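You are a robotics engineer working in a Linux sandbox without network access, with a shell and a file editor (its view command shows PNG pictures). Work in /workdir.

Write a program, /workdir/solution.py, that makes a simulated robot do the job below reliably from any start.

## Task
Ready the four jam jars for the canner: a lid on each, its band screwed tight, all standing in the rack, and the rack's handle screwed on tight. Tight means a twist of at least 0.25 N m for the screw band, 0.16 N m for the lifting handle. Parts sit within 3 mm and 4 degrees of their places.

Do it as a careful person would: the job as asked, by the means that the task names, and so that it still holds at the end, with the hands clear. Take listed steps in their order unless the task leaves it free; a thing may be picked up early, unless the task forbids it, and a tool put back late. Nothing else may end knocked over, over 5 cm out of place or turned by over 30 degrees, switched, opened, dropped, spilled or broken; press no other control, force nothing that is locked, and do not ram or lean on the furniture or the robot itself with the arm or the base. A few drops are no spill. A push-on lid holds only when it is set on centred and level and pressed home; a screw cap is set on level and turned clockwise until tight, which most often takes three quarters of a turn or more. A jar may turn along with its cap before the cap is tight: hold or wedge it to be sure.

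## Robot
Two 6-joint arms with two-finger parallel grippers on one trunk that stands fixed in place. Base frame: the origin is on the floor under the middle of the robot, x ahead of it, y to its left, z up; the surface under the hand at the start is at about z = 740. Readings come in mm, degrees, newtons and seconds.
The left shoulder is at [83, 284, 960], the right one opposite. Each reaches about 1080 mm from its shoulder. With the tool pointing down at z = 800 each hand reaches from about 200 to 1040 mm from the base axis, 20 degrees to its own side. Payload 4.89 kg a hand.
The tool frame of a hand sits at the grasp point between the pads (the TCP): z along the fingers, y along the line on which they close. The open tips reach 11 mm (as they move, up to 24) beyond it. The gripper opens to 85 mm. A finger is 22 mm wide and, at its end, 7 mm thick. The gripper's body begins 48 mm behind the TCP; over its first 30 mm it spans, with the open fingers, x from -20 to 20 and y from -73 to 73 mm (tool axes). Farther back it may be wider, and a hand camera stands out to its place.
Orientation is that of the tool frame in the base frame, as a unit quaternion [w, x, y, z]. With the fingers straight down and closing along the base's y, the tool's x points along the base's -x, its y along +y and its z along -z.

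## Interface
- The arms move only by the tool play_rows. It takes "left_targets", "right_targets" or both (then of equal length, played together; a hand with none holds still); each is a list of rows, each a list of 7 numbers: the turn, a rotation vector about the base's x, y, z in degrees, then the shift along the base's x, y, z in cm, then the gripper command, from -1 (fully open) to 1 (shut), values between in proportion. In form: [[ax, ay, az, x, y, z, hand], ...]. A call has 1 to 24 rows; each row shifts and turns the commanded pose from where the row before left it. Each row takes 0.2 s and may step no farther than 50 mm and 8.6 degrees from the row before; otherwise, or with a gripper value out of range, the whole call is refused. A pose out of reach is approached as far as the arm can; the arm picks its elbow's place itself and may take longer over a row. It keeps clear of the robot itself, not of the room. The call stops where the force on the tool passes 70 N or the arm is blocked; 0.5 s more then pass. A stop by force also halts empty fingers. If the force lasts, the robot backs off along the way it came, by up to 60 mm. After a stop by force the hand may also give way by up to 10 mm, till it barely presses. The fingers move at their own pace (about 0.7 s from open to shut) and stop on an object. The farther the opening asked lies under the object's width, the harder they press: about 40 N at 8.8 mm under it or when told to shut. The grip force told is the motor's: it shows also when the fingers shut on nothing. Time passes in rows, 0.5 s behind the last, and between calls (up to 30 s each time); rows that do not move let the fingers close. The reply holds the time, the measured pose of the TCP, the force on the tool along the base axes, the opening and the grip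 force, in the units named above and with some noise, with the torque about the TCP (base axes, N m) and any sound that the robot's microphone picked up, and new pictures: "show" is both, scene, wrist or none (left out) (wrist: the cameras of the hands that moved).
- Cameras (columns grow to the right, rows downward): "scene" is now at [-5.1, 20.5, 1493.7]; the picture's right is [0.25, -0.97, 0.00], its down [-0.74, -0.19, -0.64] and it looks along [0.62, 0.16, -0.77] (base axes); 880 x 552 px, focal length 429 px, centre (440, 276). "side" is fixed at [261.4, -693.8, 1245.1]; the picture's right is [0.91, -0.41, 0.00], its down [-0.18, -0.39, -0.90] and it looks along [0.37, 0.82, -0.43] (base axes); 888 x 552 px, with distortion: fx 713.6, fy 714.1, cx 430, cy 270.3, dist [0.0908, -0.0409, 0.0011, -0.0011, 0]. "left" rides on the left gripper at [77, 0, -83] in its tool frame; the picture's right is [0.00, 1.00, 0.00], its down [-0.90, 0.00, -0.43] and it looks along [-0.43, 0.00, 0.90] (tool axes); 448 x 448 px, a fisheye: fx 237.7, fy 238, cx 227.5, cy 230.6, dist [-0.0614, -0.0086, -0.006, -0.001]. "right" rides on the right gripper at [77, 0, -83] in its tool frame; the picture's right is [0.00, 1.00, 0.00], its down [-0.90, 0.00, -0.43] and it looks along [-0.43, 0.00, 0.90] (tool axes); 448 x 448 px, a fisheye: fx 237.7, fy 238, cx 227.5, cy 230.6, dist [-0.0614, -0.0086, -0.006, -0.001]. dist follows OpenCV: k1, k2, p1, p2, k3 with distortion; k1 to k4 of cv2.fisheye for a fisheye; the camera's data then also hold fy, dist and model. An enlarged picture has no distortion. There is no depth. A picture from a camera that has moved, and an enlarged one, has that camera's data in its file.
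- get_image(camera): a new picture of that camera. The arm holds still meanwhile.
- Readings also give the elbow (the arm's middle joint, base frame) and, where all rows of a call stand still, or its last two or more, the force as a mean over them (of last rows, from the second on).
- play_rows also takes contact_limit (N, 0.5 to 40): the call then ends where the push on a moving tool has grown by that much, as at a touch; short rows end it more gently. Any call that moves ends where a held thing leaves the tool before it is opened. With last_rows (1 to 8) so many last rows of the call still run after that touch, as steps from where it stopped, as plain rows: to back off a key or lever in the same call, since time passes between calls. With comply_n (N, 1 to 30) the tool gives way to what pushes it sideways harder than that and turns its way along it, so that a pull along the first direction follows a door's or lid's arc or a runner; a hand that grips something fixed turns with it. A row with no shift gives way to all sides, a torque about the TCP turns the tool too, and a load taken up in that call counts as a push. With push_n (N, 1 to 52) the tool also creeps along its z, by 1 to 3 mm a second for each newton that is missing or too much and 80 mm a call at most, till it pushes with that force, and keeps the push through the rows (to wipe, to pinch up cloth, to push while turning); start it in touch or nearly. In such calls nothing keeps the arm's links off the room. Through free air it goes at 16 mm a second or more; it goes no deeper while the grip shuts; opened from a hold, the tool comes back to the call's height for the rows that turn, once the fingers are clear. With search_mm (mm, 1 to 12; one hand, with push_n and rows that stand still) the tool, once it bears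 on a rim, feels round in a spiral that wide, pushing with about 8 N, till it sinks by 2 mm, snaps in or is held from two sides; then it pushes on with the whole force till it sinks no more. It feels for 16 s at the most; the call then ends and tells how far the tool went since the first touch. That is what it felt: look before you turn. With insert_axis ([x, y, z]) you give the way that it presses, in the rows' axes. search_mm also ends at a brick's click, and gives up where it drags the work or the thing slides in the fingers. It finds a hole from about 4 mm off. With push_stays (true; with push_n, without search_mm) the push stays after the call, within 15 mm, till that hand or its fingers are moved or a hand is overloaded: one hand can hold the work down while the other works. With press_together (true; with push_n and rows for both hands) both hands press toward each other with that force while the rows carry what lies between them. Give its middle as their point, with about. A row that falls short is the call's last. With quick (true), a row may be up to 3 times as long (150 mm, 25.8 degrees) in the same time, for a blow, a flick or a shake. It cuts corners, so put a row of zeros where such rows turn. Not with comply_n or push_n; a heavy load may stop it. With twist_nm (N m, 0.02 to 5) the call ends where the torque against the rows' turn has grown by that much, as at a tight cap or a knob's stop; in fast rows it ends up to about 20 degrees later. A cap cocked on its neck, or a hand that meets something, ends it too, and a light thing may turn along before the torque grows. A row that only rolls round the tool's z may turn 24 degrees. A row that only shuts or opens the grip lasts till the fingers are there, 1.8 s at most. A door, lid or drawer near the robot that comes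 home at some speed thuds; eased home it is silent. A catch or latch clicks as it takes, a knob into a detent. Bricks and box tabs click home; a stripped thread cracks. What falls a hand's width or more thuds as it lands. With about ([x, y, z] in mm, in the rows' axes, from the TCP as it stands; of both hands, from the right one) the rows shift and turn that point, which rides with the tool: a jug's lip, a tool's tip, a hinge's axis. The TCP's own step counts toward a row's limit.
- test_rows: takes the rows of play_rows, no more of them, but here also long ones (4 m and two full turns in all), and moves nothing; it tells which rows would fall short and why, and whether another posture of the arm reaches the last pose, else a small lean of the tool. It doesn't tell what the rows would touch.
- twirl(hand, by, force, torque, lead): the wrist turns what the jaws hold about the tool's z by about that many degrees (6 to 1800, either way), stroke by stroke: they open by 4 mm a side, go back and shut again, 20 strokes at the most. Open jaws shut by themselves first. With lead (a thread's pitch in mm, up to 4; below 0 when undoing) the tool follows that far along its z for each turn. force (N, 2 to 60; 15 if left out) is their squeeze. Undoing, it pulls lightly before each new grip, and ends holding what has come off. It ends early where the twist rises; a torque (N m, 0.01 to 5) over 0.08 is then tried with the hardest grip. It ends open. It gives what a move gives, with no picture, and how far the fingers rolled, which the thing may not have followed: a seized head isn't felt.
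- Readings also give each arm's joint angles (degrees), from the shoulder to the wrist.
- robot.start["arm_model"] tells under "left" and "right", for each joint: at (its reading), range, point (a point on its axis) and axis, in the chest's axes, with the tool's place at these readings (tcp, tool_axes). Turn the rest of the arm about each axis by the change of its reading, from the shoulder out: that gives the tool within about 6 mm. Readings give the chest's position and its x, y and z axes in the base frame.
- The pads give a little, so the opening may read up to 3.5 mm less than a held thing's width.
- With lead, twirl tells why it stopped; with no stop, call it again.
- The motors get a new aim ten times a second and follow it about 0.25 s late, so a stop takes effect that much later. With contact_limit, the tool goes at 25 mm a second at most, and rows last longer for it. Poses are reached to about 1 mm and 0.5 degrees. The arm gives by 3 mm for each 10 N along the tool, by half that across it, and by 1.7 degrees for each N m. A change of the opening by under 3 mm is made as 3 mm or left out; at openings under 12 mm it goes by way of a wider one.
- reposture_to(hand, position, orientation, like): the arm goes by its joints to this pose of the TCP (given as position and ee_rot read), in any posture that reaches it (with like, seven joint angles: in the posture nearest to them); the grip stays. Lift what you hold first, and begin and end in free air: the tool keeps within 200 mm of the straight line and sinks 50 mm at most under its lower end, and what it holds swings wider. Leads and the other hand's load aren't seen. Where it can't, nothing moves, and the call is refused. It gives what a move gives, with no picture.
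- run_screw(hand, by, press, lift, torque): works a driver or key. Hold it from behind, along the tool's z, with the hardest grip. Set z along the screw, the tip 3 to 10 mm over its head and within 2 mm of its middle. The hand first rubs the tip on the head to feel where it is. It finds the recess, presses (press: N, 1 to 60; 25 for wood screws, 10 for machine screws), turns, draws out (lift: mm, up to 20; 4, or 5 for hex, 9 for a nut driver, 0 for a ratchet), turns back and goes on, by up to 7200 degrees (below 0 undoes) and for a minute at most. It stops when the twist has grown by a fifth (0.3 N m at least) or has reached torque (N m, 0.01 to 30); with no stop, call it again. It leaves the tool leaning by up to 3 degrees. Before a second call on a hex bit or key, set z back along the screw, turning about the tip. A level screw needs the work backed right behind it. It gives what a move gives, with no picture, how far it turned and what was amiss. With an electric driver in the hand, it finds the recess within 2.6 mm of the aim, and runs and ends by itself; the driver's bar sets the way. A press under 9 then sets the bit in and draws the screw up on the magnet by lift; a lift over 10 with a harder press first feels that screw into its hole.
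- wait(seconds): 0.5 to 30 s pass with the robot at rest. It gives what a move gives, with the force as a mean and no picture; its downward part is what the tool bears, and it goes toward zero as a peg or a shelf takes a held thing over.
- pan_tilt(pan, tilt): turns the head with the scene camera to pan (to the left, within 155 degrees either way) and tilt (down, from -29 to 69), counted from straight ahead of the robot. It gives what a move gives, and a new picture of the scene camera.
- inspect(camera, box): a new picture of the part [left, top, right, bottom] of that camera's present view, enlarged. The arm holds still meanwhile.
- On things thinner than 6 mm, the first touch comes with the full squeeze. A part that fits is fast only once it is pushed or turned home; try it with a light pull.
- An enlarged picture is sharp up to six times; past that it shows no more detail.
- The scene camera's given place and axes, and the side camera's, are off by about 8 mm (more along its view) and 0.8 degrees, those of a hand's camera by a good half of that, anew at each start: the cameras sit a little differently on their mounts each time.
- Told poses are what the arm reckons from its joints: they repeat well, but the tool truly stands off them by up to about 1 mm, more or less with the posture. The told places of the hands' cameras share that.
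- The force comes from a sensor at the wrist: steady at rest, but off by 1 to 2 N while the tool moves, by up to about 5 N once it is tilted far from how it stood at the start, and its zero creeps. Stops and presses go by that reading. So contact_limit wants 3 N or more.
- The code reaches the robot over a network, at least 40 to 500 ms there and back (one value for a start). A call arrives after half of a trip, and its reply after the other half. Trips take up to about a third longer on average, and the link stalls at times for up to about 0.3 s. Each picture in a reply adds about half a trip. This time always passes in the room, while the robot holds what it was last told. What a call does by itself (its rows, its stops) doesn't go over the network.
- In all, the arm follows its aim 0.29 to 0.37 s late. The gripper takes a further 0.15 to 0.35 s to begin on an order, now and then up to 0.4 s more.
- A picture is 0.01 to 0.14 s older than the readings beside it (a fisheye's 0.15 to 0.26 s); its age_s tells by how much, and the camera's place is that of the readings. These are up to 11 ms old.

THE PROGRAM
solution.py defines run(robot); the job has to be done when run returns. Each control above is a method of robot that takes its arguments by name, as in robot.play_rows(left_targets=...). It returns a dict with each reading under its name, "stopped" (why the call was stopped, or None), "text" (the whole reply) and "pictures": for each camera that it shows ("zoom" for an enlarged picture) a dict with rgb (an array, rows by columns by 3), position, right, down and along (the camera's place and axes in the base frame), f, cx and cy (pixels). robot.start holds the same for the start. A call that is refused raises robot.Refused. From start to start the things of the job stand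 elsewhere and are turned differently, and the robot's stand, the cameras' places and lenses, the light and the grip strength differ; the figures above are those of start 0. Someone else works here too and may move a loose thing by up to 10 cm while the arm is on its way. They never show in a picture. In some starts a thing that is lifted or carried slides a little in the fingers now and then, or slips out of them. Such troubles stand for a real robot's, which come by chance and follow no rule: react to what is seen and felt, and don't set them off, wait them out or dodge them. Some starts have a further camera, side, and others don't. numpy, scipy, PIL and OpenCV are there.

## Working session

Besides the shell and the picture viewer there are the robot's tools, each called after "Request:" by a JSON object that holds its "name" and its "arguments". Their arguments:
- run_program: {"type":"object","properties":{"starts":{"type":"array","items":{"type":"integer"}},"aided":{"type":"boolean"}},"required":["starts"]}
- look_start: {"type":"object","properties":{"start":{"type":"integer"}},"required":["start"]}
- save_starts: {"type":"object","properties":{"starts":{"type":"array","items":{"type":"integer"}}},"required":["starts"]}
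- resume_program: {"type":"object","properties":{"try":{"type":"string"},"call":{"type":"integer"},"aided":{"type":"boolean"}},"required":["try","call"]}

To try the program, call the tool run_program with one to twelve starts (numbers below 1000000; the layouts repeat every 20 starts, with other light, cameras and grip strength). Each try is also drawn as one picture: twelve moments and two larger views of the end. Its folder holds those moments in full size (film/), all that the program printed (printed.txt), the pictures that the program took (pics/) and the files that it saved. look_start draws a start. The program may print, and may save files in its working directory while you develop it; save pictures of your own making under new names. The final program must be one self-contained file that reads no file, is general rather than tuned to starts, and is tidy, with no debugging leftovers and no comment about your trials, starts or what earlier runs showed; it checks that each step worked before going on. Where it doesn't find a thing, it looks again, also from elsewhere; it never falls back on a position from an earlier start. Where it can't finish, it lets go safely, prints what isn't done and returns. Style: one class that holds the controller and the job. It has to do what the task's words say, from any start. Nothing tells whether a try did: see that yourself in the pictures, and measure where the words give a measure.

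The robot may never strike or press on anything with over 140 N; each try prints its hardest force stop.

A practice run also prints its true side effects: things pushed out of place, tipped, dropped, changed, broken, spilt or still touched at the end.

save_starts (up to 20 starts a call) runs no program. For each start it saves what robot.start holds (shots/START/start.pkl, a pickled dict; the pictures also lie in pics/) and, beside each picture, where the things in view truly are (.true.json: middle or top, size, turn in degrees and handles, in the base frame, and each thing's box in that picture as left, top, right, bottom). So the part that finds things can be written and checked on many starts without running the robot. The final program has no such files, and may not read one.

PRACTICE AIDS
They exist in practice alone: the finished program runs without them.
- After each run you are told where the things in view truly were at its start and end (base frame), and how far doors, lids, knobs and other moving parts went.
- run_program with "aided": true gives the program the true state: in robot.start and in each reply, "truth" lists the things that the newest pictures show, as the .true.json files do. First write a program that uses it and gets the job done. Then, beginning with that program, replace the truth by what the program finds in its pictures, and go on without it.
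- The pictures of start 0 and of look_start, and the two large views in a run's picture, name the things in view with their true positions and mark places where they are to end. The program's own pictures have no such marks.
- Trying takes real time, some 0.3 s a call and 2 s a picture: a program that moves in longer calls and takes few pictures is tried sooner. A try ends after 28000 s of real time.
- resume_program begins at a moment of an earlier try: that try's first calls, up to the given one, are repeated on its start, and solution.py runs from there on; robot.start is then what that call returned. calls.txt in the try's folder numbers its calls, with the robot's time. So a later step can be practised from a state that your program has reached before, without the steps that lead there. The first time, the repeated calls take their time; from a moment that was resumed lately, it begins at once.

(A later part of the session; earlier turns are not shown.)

Request:
{"name": "run_program", "arguments": {"starts": [222,226,230,231,232,224,228,229], "aided": true}}

```text
start 222: the program ran to its end; ended at 1187 s after 657 calls; force stops 0; side effects: none; picture: runs/020_start222/film.png
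truly, at the start (base frame, mm): canning rack middle [598.0, 112.0, 756.0], turned -15.0 degrees; jam jar middle [529.0, 429.0, 790.0], turned -115.0 degrees; jar lid middle [514.0, -141.0, 766.0], turned -78.0 degrees; jam jar middle [693.0, 558.0, 790.0], turned -108.0 degrees; jar lid middle [532.0, -229.0, 766.0], turned -78.0 degrees; jam jar middle [768.0, 554.0, 790.0], turned 179.0 degrees; jar lid middle [602.0, -122.0, 766.0], turned -78.0 degrees; jam jar middle [473.0, 576.0, 788.0], turned -69.0 degrees; jar lid middle [620.0, -210.0, 766.0], turned -78.0 degrees; screw band middle [614.0, 353.0, 758.0], turned 54.0 degrees; screw band middle [698.0, 283.0, 758.0], turned -77.0 degrees; screw band middle [670.0, -113.0, 758.0], turned 105.0 degrees; screw band middle [785.0, -164.0, 756.0], turned 111.0 degrees; lifting handle middle [668.0, -44.0, 810.0], turned -177.0 degrees; lid board middle [620.0, -210.0, 750.0], turned -78.0 degrees; jar board middle [662.0, 448.0, 744.0], turned -93.0 degrees
truly, at the end (base frame, mm): canning rack middle [598.0, 112.0, 756.0], turned -15.0 degrees; jam jar middle [566.0, 168.0, 789.0], turned -175.0 degrees; jar lid middle [543.0, 80.0, 830.0], turned -49.0 degrees; jam jar middle [631.0, 57.0, 789.0], turned 179.0 degrees; jar lid middle [631.0, 58.0, 830.0], turned -64.0 degrees; jam jar middle [543.0, 80.0, 789.0], turned 118.0 degrees; jar lid middle [566.0, 168.0, 830.0], turned -49.0 degrees; jam jar middle [653.0, 145.0, 789.0], turned -139.0 degrees; jar lid middle [653.0, 145.0, 830.0], turned -34.0 degrees; screw band middle [566.0, 168.0, 828.0], turned 178.0 degrees; screw band middle [631.0, 57.0, 828.0], turned 35.0 degrees; screw band middle [653.0, 145.0, 828.0], turned -40.0 degrees; screw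 band middle [543.0, 80.0, 828.0], turned -44.0 degrees; lifting handle middle [598.0, 112.0, 822.0], turned 98.0 degrees; yellow napkin middle [475.0, -636.0, 757.0], its own corners [[408.0, -554.0, 741.0], [369.0, -671.0, 741.0], [487.0, -721.0, 741.0], [598.0, -607.0, 744.0]], 36% lying open; jar board middle [662.0, 448.0, 744.0], turned -93.0 degrees
Trouble: the left hand closed to 0.0 mm, not 56
The jars are ready for the canner.
real 1513 s, cpu 133, clock 1186, MB 438

start 226: the program ran to its end; ended at 1401 s after 692 calls; force stops 0; side effects: none; picture: runs/020_start226/film.png
truly, at the start (base frame, mm): canning rack middle [812.0, 249.0, 756.0], turned 17.0 degrees; jam jar middle [761.0, 410.0, 790.0], turned -170.0 degrees; jar lid middle [782.0, 15.0, 766.0], turned -90.0 degrees; jam jar middle [826.0, 613.0, 790.0], turned 63.0 degrees; jar lid middle [782.0, -75.0, 766.0], turned -90.0 degrees; jam jar middle [796.0, 501.0, 790.0], turned -107.0 degrees; jar lid middle [872.0, 15.0, 766.0], turned -90.0 degrees; jam jar middle [909.0, 571.0, 790.0], turned -107.0 degrees; jar lid middle [872.0, -75.0, 766.0], turned -90.0 degrees; screw band middle [743.0, 716.0, 758.0], turned 86.0 degrees; screw band middle [990.0, 639.0, 758.0], turned -90.0 degrees; screw band middle [982.0, -120.0, 758.0], turned -16.0 degrees; screw band middle [703.0, -7.0, 756.0], turned 62.0 degrees; lifting handle middle [925.0, -221.0, 810.0], turned 56.0 degrees; lid board middle [872.0, -75.0, 750.0], turned -90.0 degrees
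truly, at the end (base frame, mm): canning rack middle [812.0, 249.0, 756.0], turned 17.0 degrees; jam jar middle [755.0, 278.0, 789.0], turned 175.0 degrees; jar lid middle [843.0, 306.0, 830.0], turned -46.0 degrees; jam jar middle [783.0, 192.0, 789.0], turned 17.0 degrees; jar lid middle [755.0, 277.0, 830.0], turned -47.0 degrees; jam jar middle [843.0, 305.0, 789.0], turned -123.0 degrees; jar lid middle [783.0, 192.0, 830.0], turned -90.0 degrees; jam jar middle [870.0, 219.0, 789.0], turned -118.0 degrees; jar lid middle [870.0, 219.0, 830.0], turned -45.0 degrees; screw band middle [843.0, 305.0, 828.0], turned -133.0 degrees; screw band middle [870.0, 219.0, 828.0], turned 66.0 degrees; screw band middle [783.0, 192.0, 828.0], turned -177.0 degrees; screw band middle [755.0, 278.0, 828.0], turned -101.0 degrees; lifting handle middle [812.0, 249.0, 822.0], turned -64.0 degrees; yellow napkin middle [675.0, -536.0, 757.0], its own corners [[608.0, -454.0, 741.0], [569.0, -571.0, 741.0], [687.0, -621.0, 741.0], [798.0, -507.0, 744.0]], 36% lying open
Trouble: the left hand met something on its way in
The jars are ready for the canner.
real 1664 s, cpu 135, clock 1400, MB 437

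start 230: the program ran to its end; ended at 1393 s after 673 calls; force stops 0; side effects: none; picture: runs/020_start230/film.png
truly, at the start (base frame, mm): canning rack middle [441.0, 125.0, 756.0], turned -43.0 degrees; jam jar middle [572.0, 315.0, 790.0], turned -70.0 degrees; jar lid middle [532.0, -135.0, 766.0], turned -90.0 degrees; jam jar middle [726.0, 558.0, 790.0], turned 93.0 degrees; jar lid middle [532.0, -225.0, 766.0], turned -90.0 degrees; jam jar middle [676.0, 387.0, 790.0], turned 52.0 degrees; jar lid middle [622.0, -135.0, 766.0], turned -90.0 degrees; jam jar middle [730.0, 203.0, 768.0], turned 177.0 degrees; jar lid middle [622.0, -225.0, 766.0], turned -90.0 degrees; screw band middle [648.0, 569.0, 758.0], turned -107.0 degrees; screw band middle [453.0, 554.0, 757.0], turned -1.0 degrees; screw band middle [514.0, -396.0, 758.0], turned -175.0 degrees; screw band middle [450.0, -241.0, 756.0], turned -145.0 degrees; lifting handle middle [593.0, -60.0, 810.0], turned 144.0 degrees; lid board middle [622.0, -225.0, 750.0], turned -90.0 degrees; jar board middle [619.0, 442.0, 744.0], turned -90.0 degrees
truly, at the end (base frame, mm): canning rack middle [442.0, 125.0, 756.0], turned -43.0 degrees; jam jar middle [506.0, 128.0, 789.0], turned -99.0 degrees; jar lid middle [444.0, 61.0, 830.0], turned -61.0 degrees; jam jar middle [440.0, 189.0, 789.0], turned 109.0 degrees; jar lid middle [377.0, 123.0, 830.0], turned -30.0 degrees; jam jar middle [444.0, 61.0, 789.0], turned 5.0 degrees; jar lid middle [507.0, 128.0, 830.0], turned -30.0 degrees; jam jar middle [378.0, 123.0, 789.0], turned 155.0 degrees; jar lid middle [441.0, 189.0, 830.0], turned 1.0 degrees; screw band middle [378.0, 123.0, 828.0], turned 33.0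 degrees; screw band middle [444.0, 61.0, 828.0], turned 93.0 degrees; screw band middle [506.0, 128.0, 828.0], turned 69.0 degrees; screw band middle [440.0, 189.0, 828.0], turned 110.0 degrees; lifting handle middle [442.0, 125.0, 822.0], turned -51.0 degrees; jar board middle [619.0, 442.0, 744.0], turned -90.0 degrees; yellow napkin middle [425.0, -686.0, 757.0], its own corners [[358.0, -604.0, 741.0], [319.0, -721.0, 741.0], [437.0, -771.0, 741.0], [548.0, -657.0, 744.0]], 36% lying open
Trouble: the band is not where it was
The jars are ready for the canner.
real 1666 s, cpu 135, clock 1393, MB 435

start 231: the program ran to its end; ended at 1233 s after 666 calls; force stops 0; side effects: none; picture: runs/020_start231/film.png
truly, at the start (base frame, mm): canning rack middle [570.0, 98.0, 756.0], turned 91.0 degrees; jam jar middle [540.0, 416.0, 790.0], turned 146.0 degrees; jar lid middle [514.0, -140.0, 766.0], turned -93.0 degrees; jam jar middle [746.0, 235.0, 790.0], turned -111.0 degrees; jar lid middle [510.0, -230.0, 766.0], turned -93.0 degrees; jam jar middle [655.0, 418.0, 790.0], turned -120.0 degrees; jar lid middle [604.0, -144.0, 766.0], turned -93.0 degrees; jam jar middle [393.0, 239.0, 768.0], turned 87.0 degrees; jar lid middle [600.0, -234.0, 766.0], turned -93.0 degrees; screw band middle [465.0, 579.0, 755.0], turned 83.0 degrees; screw band middle [676.0, 587.0, 756.0], turned 135.0 degrees; screw band middle [461.0, -404.0, 757.0], turned -23.0 degrees; screw band middle [556.0, -303.0, 758.0], turned 13.0 degrees; lifting handle middle [686.0, -356.0, 810.0], turned 50.0 degrees; lid board middle [600.0, -234.0, 750.0], turned -93.0 degrees; jar board middle [622.0, 405.0, 744.0], turned -90.0 degrees
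truly, at the end (base frame, mm): canning rack middle [570.0, 98.0, 756.0], turned 90.0 degrees; jam jar middle [616.0, 53.0, 789.0], turned 70.0 degrees; jar lid middle [615.0, 144.0, 830.0], turned -63.0 degrees; jam jar middle [525.0, 53.0, 789.0], turned -156.0 degrees; jar lid middle [615.0, 54.0, 830.0], turned -79.0 degrees; jam jar middle [524.0, 143.0, 789.0], turned -180.0 degrees; jar lid middle [524.0, 143.0, 830.0], turned -62.0 degrees; jam jar middle [615.0, 144.0, 789.0], turned 126.0 degrees; jar lid middle [525.0, 52.0, 830.0], turned -48.0 degrees; screw band middle [524.0, 143.0, 828.0], turned -176.0 degrees; screw band middle [615.0, 144.0, 828.0], turned -57.0 degrees; screw band middle [525.0, 53.0, 828.0], turned -136.0 degrees; screw band middle [616.0, 53.0, 828.0], turned -148.0 degrees; lifting handle middle [570.0, 98.0, 822.0], turned -109.0 degrees; jar board middle [622.0, 405.0, 744.0], turned -90.0 degrees; lid board middle [600.0, -234.0, 750.0], turned -93.0 degrees
Trouble: the jar does not stand upright
The jars are ready for the canner.
real 1587 s, cpu 133, clock 1233, MB 436

start 232: the program ran to its end; ended at 1234 s after 657 calls; force stops 0; side effects: none; picture: runs/020_start232/film.png
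truly, at the start (base frame, mm): canning rack middle [624.0, 82.0, 756.0], turned -88.0 degrees; jam jar middle [587.0, 639.0, 768.0], turned 177.0 degrees; jar lid middle [504.0, -182.0, 766.0], turned -85.0 degrees; jam jar middle [555.0, 426.0, 790.0], turned -143.0 degrees; jar lid middle [511.0, -272.0, 766.0], turned -85.0 degrees; jam jar middle [548.0, 239.0, 790.0], turned -145.0 degrees; jar lid middle [593.0, -175.0, 766.0], turned -85.0 degrees; jam jar middle [440.0, 547.0, 786.0], turned -27.0 degrees; jar lid middle [601.0, -264.0, 766.0], turned -85.0 degrees; screw band middle [728.0, 368.0, 758.0], turned -125.0 degrees; screw band middle [698.0, 564.0, 758.0], turned -139.0 degrees; screw band middle [559.0, -91.0, 758.0], turned -152.0 degrees; screw band middle [753.0, -309.0, 758.0], turned 68.0 degrees; lifting handle middle [515.0, -366.0, 810.0], turned -131.0 degrees; lid board middle [601.0, -264.0, 750.0], turned -85.0 degrees; jar board middle [622.0, 405.0, 744.0], turned -90.0 degrees
truly, at the end (base frame, mm): canning rack middle [624.0, 82.0, 756.0], turned -88.0 degrees; jam jar middle [578.0, 126.0, 789.0], turned 18.0 degrees; jar lid middle [581.0, 36.0, 830.0], turned -71.0 degrees; jam jar middle [669.0, 129.0, 789.0], turned 142.0 degrees; jar lid middle [668.0, 129.0, 830.0], turned -56.0 degrees; jam jar middle [580.0, 36.0, 789.0], turned 155.0 degrees; jar lid middle [672.0, 39.0, 830.0], turned -102.0 degrees; jam jar middle [672.0, 39.0, 789.0], turned -154.0 degrees; jar lid middle [578.0, 126.0, 830.0], turned -41.0 degrees; screw band middle [580.0, 36.0, 828.0], turned -14.0 degrees; screw band middle [578.0, 126.0, 828.0], turned -43.0 degrees; screw band middle [672.0, 39.0, 828.0], turned -17.0 degrees; screw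 band middle [669.0, 129.0, 828.0], turned -90.0 degrees; lifting handle middle [624.0, 82.0, 822.0], turned 69.0 degrees; jar board middle [622.0, 405.0, 744.0], turned -90.0 degrees; lid board middle [601.0, -264.0, 750.0], turned -85.0 degrees
The jars are ready for the canner.
real 1553 s, cpu 116, clock 1234, MB 437

start 224: the program ran to its end; ended at 1239 s after 680 calls; force stops 0; side effects: none; picture: runs/020_start224/film.png
truly, at the start (base frame, mm): canning rack middle [752.0, 135.0, 756.0], turned 37.0 degrees; jam jar middle [781.0, 428.0, 790.0], turned -88.0 degrees; jar lid middle [674.0, -105.0, 766.0], turned -89.0 degrees; jam jar middle [663.0, 426.0, 790.0], turned -4.0 degrees; jar lid middle [676.0, -195.0, 766.0], turned -89.0 degrees; jam jar middle [897.0, 346.0, 790.0], turned -166.0 degrees; jar lid middle [764.0, -103.0, 766.0], turned -89.0 degrees; jam jar middle [641.0, 515.0, 790.0], turned 131.0 degrees; jar lid middle [766.0, -193.0, 766.0], turned -89.0 degrees; screw band middle [802.0, 640.0, 756.0], turned -168.0 degrees; screw band middle [608.0, 303.0, 756.0], turned -85.0 degrees; screw band middle [613.0, -292.0, 758.0], turned -133.0 degrees; screw band middle [597.0, -134.0, 756.0], turned 163.0 degrees; lifting handle middle [807.0, -325.0, 810.0], turned 139.0 degrees; jar board middle [772.0, 455.0, 744.0], turned -90.0 degrees; lid board middle [766.0, -193.0, 750.0], turned -89.0 degrees
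truly, at the end (base frame, mm): canning rack middle [753.0, 135.0, 756.0], turned 36.0 degrees; jam jar middle [762.0, 199.0, 789.0], turned -105.0 degrees; jar lid middle [689.0, 145.0, 830.0], turned -75.0 degrees; jam jar middle [689.0, 145.0, 789.0], turned -50.0 degrees; jar lid middle [744.0, 72.0, 830.0], turned -60.0 degrees; jam jar middle [816.0, 126.0, 789.0], turned 163.0 degrees; jar lid middle [817.0, 127.0, 830.0], turned -76.0 degrees; jam jar middle [744.0, 72.0, 789.0], turned 65.0 degrees; jar lid middle [762.0, 199.0, 830.0], turned -30.0 degrees; screw band middle [816.0, 126.0, 828.0], turned -46.0 degrees; screw band middle [689.0, 145.0, 828.0], turned 53.0 degrees; screw band middle [744.0, 72.0, 828.0], turned 67.0 degrees; screw band middle [762.0, 199.0, 828.0], turned 16.0 degrees; lifting handle middle [753.0, 135.0, 822.0], turned -36.0 degrees; yellow napkin middle [575.0, -636.0, 757.0], its own corners [[508.0, -554.0, 741.0], [469.0, -671.0, 741.0], [587.0, -721.0, 741.0], [698.0, -607.0, 744.0]], 36% lying open
Trouble: the left hand met something on its way in
The jars are ready for the canner.
real 1585 s, cpu 130, clock 1239, MB 436

start 228: the program ran to its end; ended at 1411 s after 784 calls; force stops 0; side effects: none; picture: runs/020_start228/film.png
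truly, at the start (base frame, mm): canning rack middle [563.0, 139.0, 756.0], turned -176.0 degrees; jam jar middle [551.0, 550.0, 790.0], turned -29.0 degrees; jar lid middle [582.0, -85.0, 766.0], turned -90.0 degrees; jam jar middle [618.0, 438.0, 790.0], turned -12.0 degrees; jar lid middle [582.0, -175.0, 766.0], turned -90.0 degrees; jam jar middle [630.0, 353.0, 790.0], turned 162.0 degrees; jar lid middle [672.0, -85.0, 766.0], turned -90.0 degrees; jam jar middle [669.0, 616.0, 790.0], turned 165.0 degrees; jar lid middle [672.0, -175.0, 766.0], turned -90.0 degrees; screw band middle [798.0, 369.0, 758.0], turned -100.0 degrees; screw band middle [504.0, 281.0, 754.0], turned 165.0 degrees; screw band middle [538.0, -256.0, 758.0], turned 127.0 degrees; screw band middle [504.0, -112.0, 756.0], turned -144.0 degrees; lifting handle middle [675.0, -276.0, 810.0], turned 39.0 degrees; lid board middle [672.0, -175.0, 750.0], turned -90.0 degrees; jar board middle [672.0, 455.0, 744.0], turned -90.0 degrees
truly, at the end (base frame, mm): canning rack middle [562.0, 139.0, 756.0], turned -176.0 degrees; jam jar middle [604.0, 188.0, 789.0], turned -75.0 degrees; jar lid middle [521.0, 90.0, 830.0], turned -106.0 degrees; jam jar middle [514.0, 180.0, 789.0], turned -73.0 degrees; jar lid middle [513.0, 180.0, 830.0], turned -63.0 degrees; jam jar middle [612.0, 97.0, 789.0], turned 127.0 degrees; jar lid middle [603.0, 188.0, 830.0], turned -45.0 degrees; jam jar middle [521.0, 90.0, 789.0], turned 47.0 degrees; jar lid middle [612.0, 98.0, 830.0], turned -62.0 degrees; screw band middle [612.0, 97.0, 828.0], turned 13.0 degrees; screw band middle [514.0, 180.0, 828.0], turned -68.0 degrees; screw band middle [604.0, 188.0, 828.0], turned -2.0 degrees; screw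 band middle [521.0, 90.0, 828.0], turned -6.0 degrees; lifting handle middle [562.0, 139.0, 822.0], turned -105.0 degrees; yellow napkin middle [475.0, -636.0, 757.0], its own corners [[408.0, -554.0, 741.0], [369.0, -671.0, 741.0], [487.0, -721.0, 741.0], [598.0, -607.0, 744.0]], 36% lying open; jar board middle [672.0, 455.0, 744.0], turned -90.0 degrees
Trouble: the closed jar slipped out of the left hand
Trouble: the handle does not go onto the stud
The jars are ready for the canner.
real 1807 s, cpu 156, clock 1411, MB 436

start 229: the program ran to its end; ended at 1321 s after 761 calls; force stops 0; side effects: none; picture: runs/020_start229/film.png
truly, at the start (base frame, mm): canning rack middle [549.0, 187.0, 756.0], turned -72.0 degrees; jam jar middle [478.0, 365.0, 790.0], turned -115.0 degrees; jar lid middle [474.0, -76.0, 766.0], turned -85.0 degrees; jam jar middle [474.0, 564.0, 790.0], turned -21.0 degrees; jar lid middle [482.0, -165.0, 766.0], turned -85.0 degrees; jam jar middle [689.0, 480.0, 790.0], turned 99.0 degrees; jar lid middle [564.0, -68.0, 766.0], turned -85.0 degrees; jam jar middle [622.0, 336.0, 786.0], turned -18.0 degrees; jar lid middle [572.0, -158.0, 766.0], turned -85.0 degrees; screw band middle [451.0, 682.0, 756.0], turned 63.0 degrees; screw band middle [730.0, 369.0, 758.0], turned 49.0 degrees; screw band middle [624.0, -280.0, 758.0], turned -70.0 degrees; screw band middle [583.0, 27.0, 756.0], turned -80.0 degrees; lifting handle middle [486.0, -268.0, 810.0], turned 106.0 degrees; lid board middle [572.0, -158.0, 750.0], turned -85.0 degrees; jar board middle [610.0, 528.0, 744.0], turned -87.0 degrees
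truly, at the end (base frame, mm): canning rack middle [549.0, 187.0, 756.0], turned -72.0 degrees; jam jar middle [520.0, 130.0, 789.0], turned -174.0 degrees; jar lid middle [491.0, 216.0, 830.0], turned -39.0 degrees; jam jar middle [577.0, 244.0, 789.0], turned -97.0 degrees; jar lid middle [605.0, 158.0, 830.0], turned -85.0 degrees; jam jar middle [491.0, 215.0, 789.0], turned 69.0 degrees; jar lid middle [520.0, 130.0, 830.0], turned -71.0 degrees; jam jar middle [606.0, 158.0, 789.0], turned -94.0 degrees; jar lid middle [577.0, 244.0, 830.0], turned -57.0 degrees; screw band middle [491.0, 215.0, 828.0], turned 152.0 degrees; screw band middle [577.0, 244.0, 828.0], turned 173.0 degrees; screw band middle [520.0, 130.0, 828.0], turned 144.0 degrees; screw band middle [606.0, 158.0, 828.0], turned 73.0 degrees; lifting handle middle [549.0, 187.0, 822.0], turned -75.0 degrees; yellow napkin middle [425.0, -586.0, 757.0], its own corners [[358.0, -504.0, 741.0], [319.0, -621.0, 741.0], [437.0, -671.0, 741.0], [548.0, -557.0, 744.0]], 36% lying open; jar board middle [610.0, 528.0, 744.0], turned -87.0 degrees
The jars are ready for the canner.
real 1778 s, cpu 117, clock 1320, MB 437
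```

```bash
cd /workdir && cp solution.py tmp/solution_020.py; for s in 222 224 226 228 230 231; do echo "== $s"; grep -v "    turn" runs/020_start$s/log.txt | grep -B7 -A3 "RAISED" | cut -c1-230; done
```

```text
== 222
 307 #168   ref [0.2 0.  1.3] 2.0deg s1.24  TRUE[-0.4 -0.3 -0. ]/t0
 311 #171   look r rack[598.5 113.2 740. ] t0 s1.42 d [2.3 0.8 0. ] n1  ERR[0.5 1.2 0. ]/t0
 311 #172   load r closed slide [-0.5 -0.   0.4] 0.7deg s1.24/1.37  ['1.37']  TRUE[-0.2 -0.7  0.3]/t1
 318 #174   lower r closed -0.1 F [0.1, 0.3, -2.0] touch
 322 #178   look r closed[565.8 168.1 789. ] t0 s1.65 d [ 0.1  0.4 -0. ] n1  ERR[-0.2  0.1 -0. ]/t0
 322 #178 TO_STATION 
 333 #183   look l jar[692.2 559.  790. ] t0 s1.36 d [ 1.1 -3.   3. ] n3  ERR[-0.8  1.  -0. ]/t0
 343 #188 RAISED [('step', 1629), ('to_station', 1501), ('fetch', 1332), ('take', 1306), ('close_on', 1286), ('shut', 1291)] ['jar[692.4 558.9 790. ] t0 s1.52', 'jar[692.2 559.  790. ] t0 s1.35', 'jar[692.2 559.  790. ] t0 s1.36']
Trouble: the left hand closed to 0.0 mm, not 56
 388 #216 stock missing [] 
     rack[595.7 112.8 740. ] t0 s1.46
== 224
     band[ 612.  -291.9  758.2] t4 s1.54
     band[ 595.4 -132.6  757.4] t12 s1.51
     band[606.6 303.2 758.1] t14 s1.31
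     band[802.  640.  755.4] t18 s1.28
     handle[ 806.4 -325.2  807.3] t1 s0.97
  86 #57 TO_STATION 
 122 #61   look l jar[640.7 515.4 790. ] t0 s1.37 d [-0.6 -0.3  1.8] n3  ERR[-0.3  0.4 -0. ]/t0
 130 #64 RAISED [('step', 1629), ('to_station', 1501), ('fetch', 1332), ('take', 1306), ('close_on', 1284)] ['jar[640.7 515.7 790. ] t0 s1.44', 'jar[640.7 515.4 790. ] t0 s1.37', 'jar[640.7 515.4 790. ] t0 s1.37']
Trouble: the left hand met something on its way in
 177 #92 stock missing [] 
     rack[753.9 134.5 740. ] t0 s1.65
== 226
 589 #297   ref [ 1.2 -0.4 -1.4] 0.5deg s1.28  TRUE[ 0.6 -0.3  0. ]/t0
 595 #300   look l rack[811.7 247.6 740. ] t0 s1.17 d [-0.6  0.   0. ] n1  ERR[-0.3 -1.4  0. ]/t0
 595 #301   load l closed slide [-0.3 -0.1  0.6] 0.3deg s1.28/1.41  ['1.41']  TRUE[ 1.   0.6 -0.3]/t1
 605 #305   lower l closed 0.2 F [-0.1, 0.0, -1.6] touch
 610 #309   look l closed[841.7 304.7 789. ] t0 s1.65 d [ 0.4  0.7 -0. ] n1  ERR[-1.3 -0.3 -0. ]/t0
 610 #309 TO_STATION 
 617 #313   look l jar[908.5 570.1 790. ] t0 s1.37 d [0.3 0.5 1.1] n3  ERR[-0.5 -0.9 -0. ]/t0
 625 #317 RAISED [('step', 1629), ('to_station', 1501), ('fetch', 1332), ('take', 1306), ('close_on', 1284)] ['jar[908.5 570.3 790. ] t0 s1.46', 'jar[908.5 570.1 790. ] t0 s1.37', 'jar[908.5 570.1 790. ] t0 s1.37']
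Trouble: the left hand met something on its way in
 677 #345 stock missing [] 
     rack[811.6 245.9 740. ] t0 s1.44
== 228
 485 #268   grip l w 56.8 tilt 0 off [-0.2 -0.  -0.2] F [0.3, 0.9, 0.7]
 525 #287   look l band[351.6  -3.8 821.8] t0 s1.64 d [0.5 0.2 1.8] n1  ERR[0.6 0.2 1.8]/t0
 529 #289 TO_RACK 
 536 #292   look l closed[351.1  -4.  781. ] t0 s1.54 d [-0.5 -0.2  0. ] n1  ERR[ 0.1  0.  -0. ]/t0
 543 #295   grip l w 56.8 tilt 0 off [-0.2  0.1 -0.3] F [0.8, 0.1, 1.2]
 543 #296   ref [ 0.7 -0.6  0.2] 1.2deg s1.24  TRUE[-0.1 -0.1  0. ]/t0
 545 #297    STOP stopped in row 4 (left hand): the held thing left the tool; the commanded pose is now the measured one
 545 #297 RAISED [('step', 1621), ('to_rack', 1559), ('bring', 1424), ('fetch', 1333), ('line', 1031), ('follow', 1027), ('play', 1017)] ['closed[351.1  -4.  781. ] t0 s1.54']
Trouble: the closed jar slipped out of the left hand
 594 #325 stock missing [] 
     rack[562.3 142.  740. ] t0 s1.43
--
1168 #654   lower r handle 8.4 F [0.9, 0.0, 0.9] touch
1174 #659   lower r handle 8.6 F [1.0, 0.8, 0.7] touch
1180 #664   lower r handle 8.3 F [0.8, 0.6, 1.1] touch
1186 #669   lower r handle 8.5 F [1.1, 0.6, 0.5] touch
1192 #674   lower r handle 8.5 F [1.0, 0.9, 0.9] touch
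1199 #679   lower r handle 8.9 F [1.4, 0.3, 0.5] touch
1205 #684   lower r handle 8.5 F [0.8, 0.1, 1.0] touch
1206 #685 RAISED [('step', 1631), ('fit_handle', 1596), ('find_stud', 1577)] ['rack[561.9 139.9 740. ] t0 s0.80']
Trouble: the handle does not go onto the stud
1213 #688   load r handle slide [-2.8  0.6  0.8] 2.9deg s0.60/0.60 USED ['0.32', '0.60', '0.60']  TRUE[-2.8  0.6 -0.5]/t3
1220 #692   lower r handle -1.3 F [0.9, 0.8, 0.5] touch
== 230
 699 #338   grip r w 48.3 tilt 0 off [ 0.4 -0.   0.1] F [-0.4, -0.4, 0.1]
 699 #339   ref [-1.1  0.   1.4] 3.8deg s0.81  TRUE[0.  0.2 0. ]/t0
 705 #342   look r jar[303.6 -66.3 781. ] t0 s1.48 d [0.  0.5 0. ] n1  ERR[ 0.6 -0.3 -0. ]/t0
 705 #343   load r lid slide [-0.2 -0.   0.2] 1.0deg s0.81/0.72  ['0.72']  TRUE[-0.1 -0.1 -0.1]/t1
 712 #347   lower r lid 0.6 F [-0.2, -0.4, -0.1] touch
 717 #351   look r lid[303.5 -66.7 822.5] t0 s1.41 d [-0.1 -0.4  0.5] n1  ERR[0.5 0.3 0.5]/t0
 717 #351 PUT_ON band
 731 #356 RAISED [('step', 1625), ('put_on', 1511), ('bring', 1424), ('fetch', 1325), ('look', 1160)] ['band[ 449.8 -241.1  762. ] t0 s0.13', 'band[ 452.2 -240.5  760.9] t36 s0.48', 'band[ 454.6 -239.9  759.3] t36 s0.44', 'band[ 4
Trouble: the band is not where it was
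 790 #385 stock missing [] 
     rack[440.4 123.6 740. ] t0 s1.28
== 231
 407 #220   lower r lid 0.3 F [-0.2, 0.3, -0.1] touch
 412 #224   look r lid[302.6  -3.3 822.9] t0 s1.43 d [-0.2 -0.9  0.9] n1  ERR[-0.4 -0.3  0.9]/t0
 412 #224 PUT_ON band
 422 #229   look l band[464.9 579.8 755.6] t11 s1.54 d [ 1.   2.1 -0.8] n3  ERR[-0.1  0.8  0.6]/t11
 432 #236   grip l w 56.8 tilt 9 off [-0.3 -0.5  0.1] F [0.9, -0.3, 0.5]
 432 #237   ref [-0.   0.3 -0.2] 0.0deg s1.28  TRUE[-0.8  0.1  0.4]/t11
 439 #240   look l lidded[305.9  -0.1 781.9] t5 s1.26 d [3.1 2.3 0.9] n1  ERR[2.9 1.9 0.9]/t0
 439 #240 RAISED [('step', 1625), ('put_on', 1511), ('bring', 1432)] ['lidded[305.9  -0.1 781.9] t5 s1.26']
Trouble: the jar does not stand upright
 444 #243   load l band slide [-0.1 -0.2  0. ] 0.1deg s1.28/1.30  ['1.30']  TRUE[-0.2  0.4  0.8]/t1
 451 #247   lower l band 2.0 F [0.5, -0.6, 1.4] touch
```

```bash
cd /workdir && ls runs | tail -30 && wc -l dev/p*.py
```

```text
010_start123
011_start0
012_start0
012_start3
013_start3
014_start0
015_start3
016_start3
017_start0
018_start200
018_start201
018_start202
018_start203
018_start205
018_start206
018_start207
018_start210
018_start211
018_start212
018_start217
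018_start218
019_start210
020_start222
020_start224
020_start226
020_start228
020_start229
020_start230
020_start231
020_start232
   90 dev/p0.py
   29 dev/p1.py
  102 dev/p2.py
  311 dev/p3.py
  194 dev/p4.py
  235 dev/p5.py
  724 dev/p6.py
 1685 total
```

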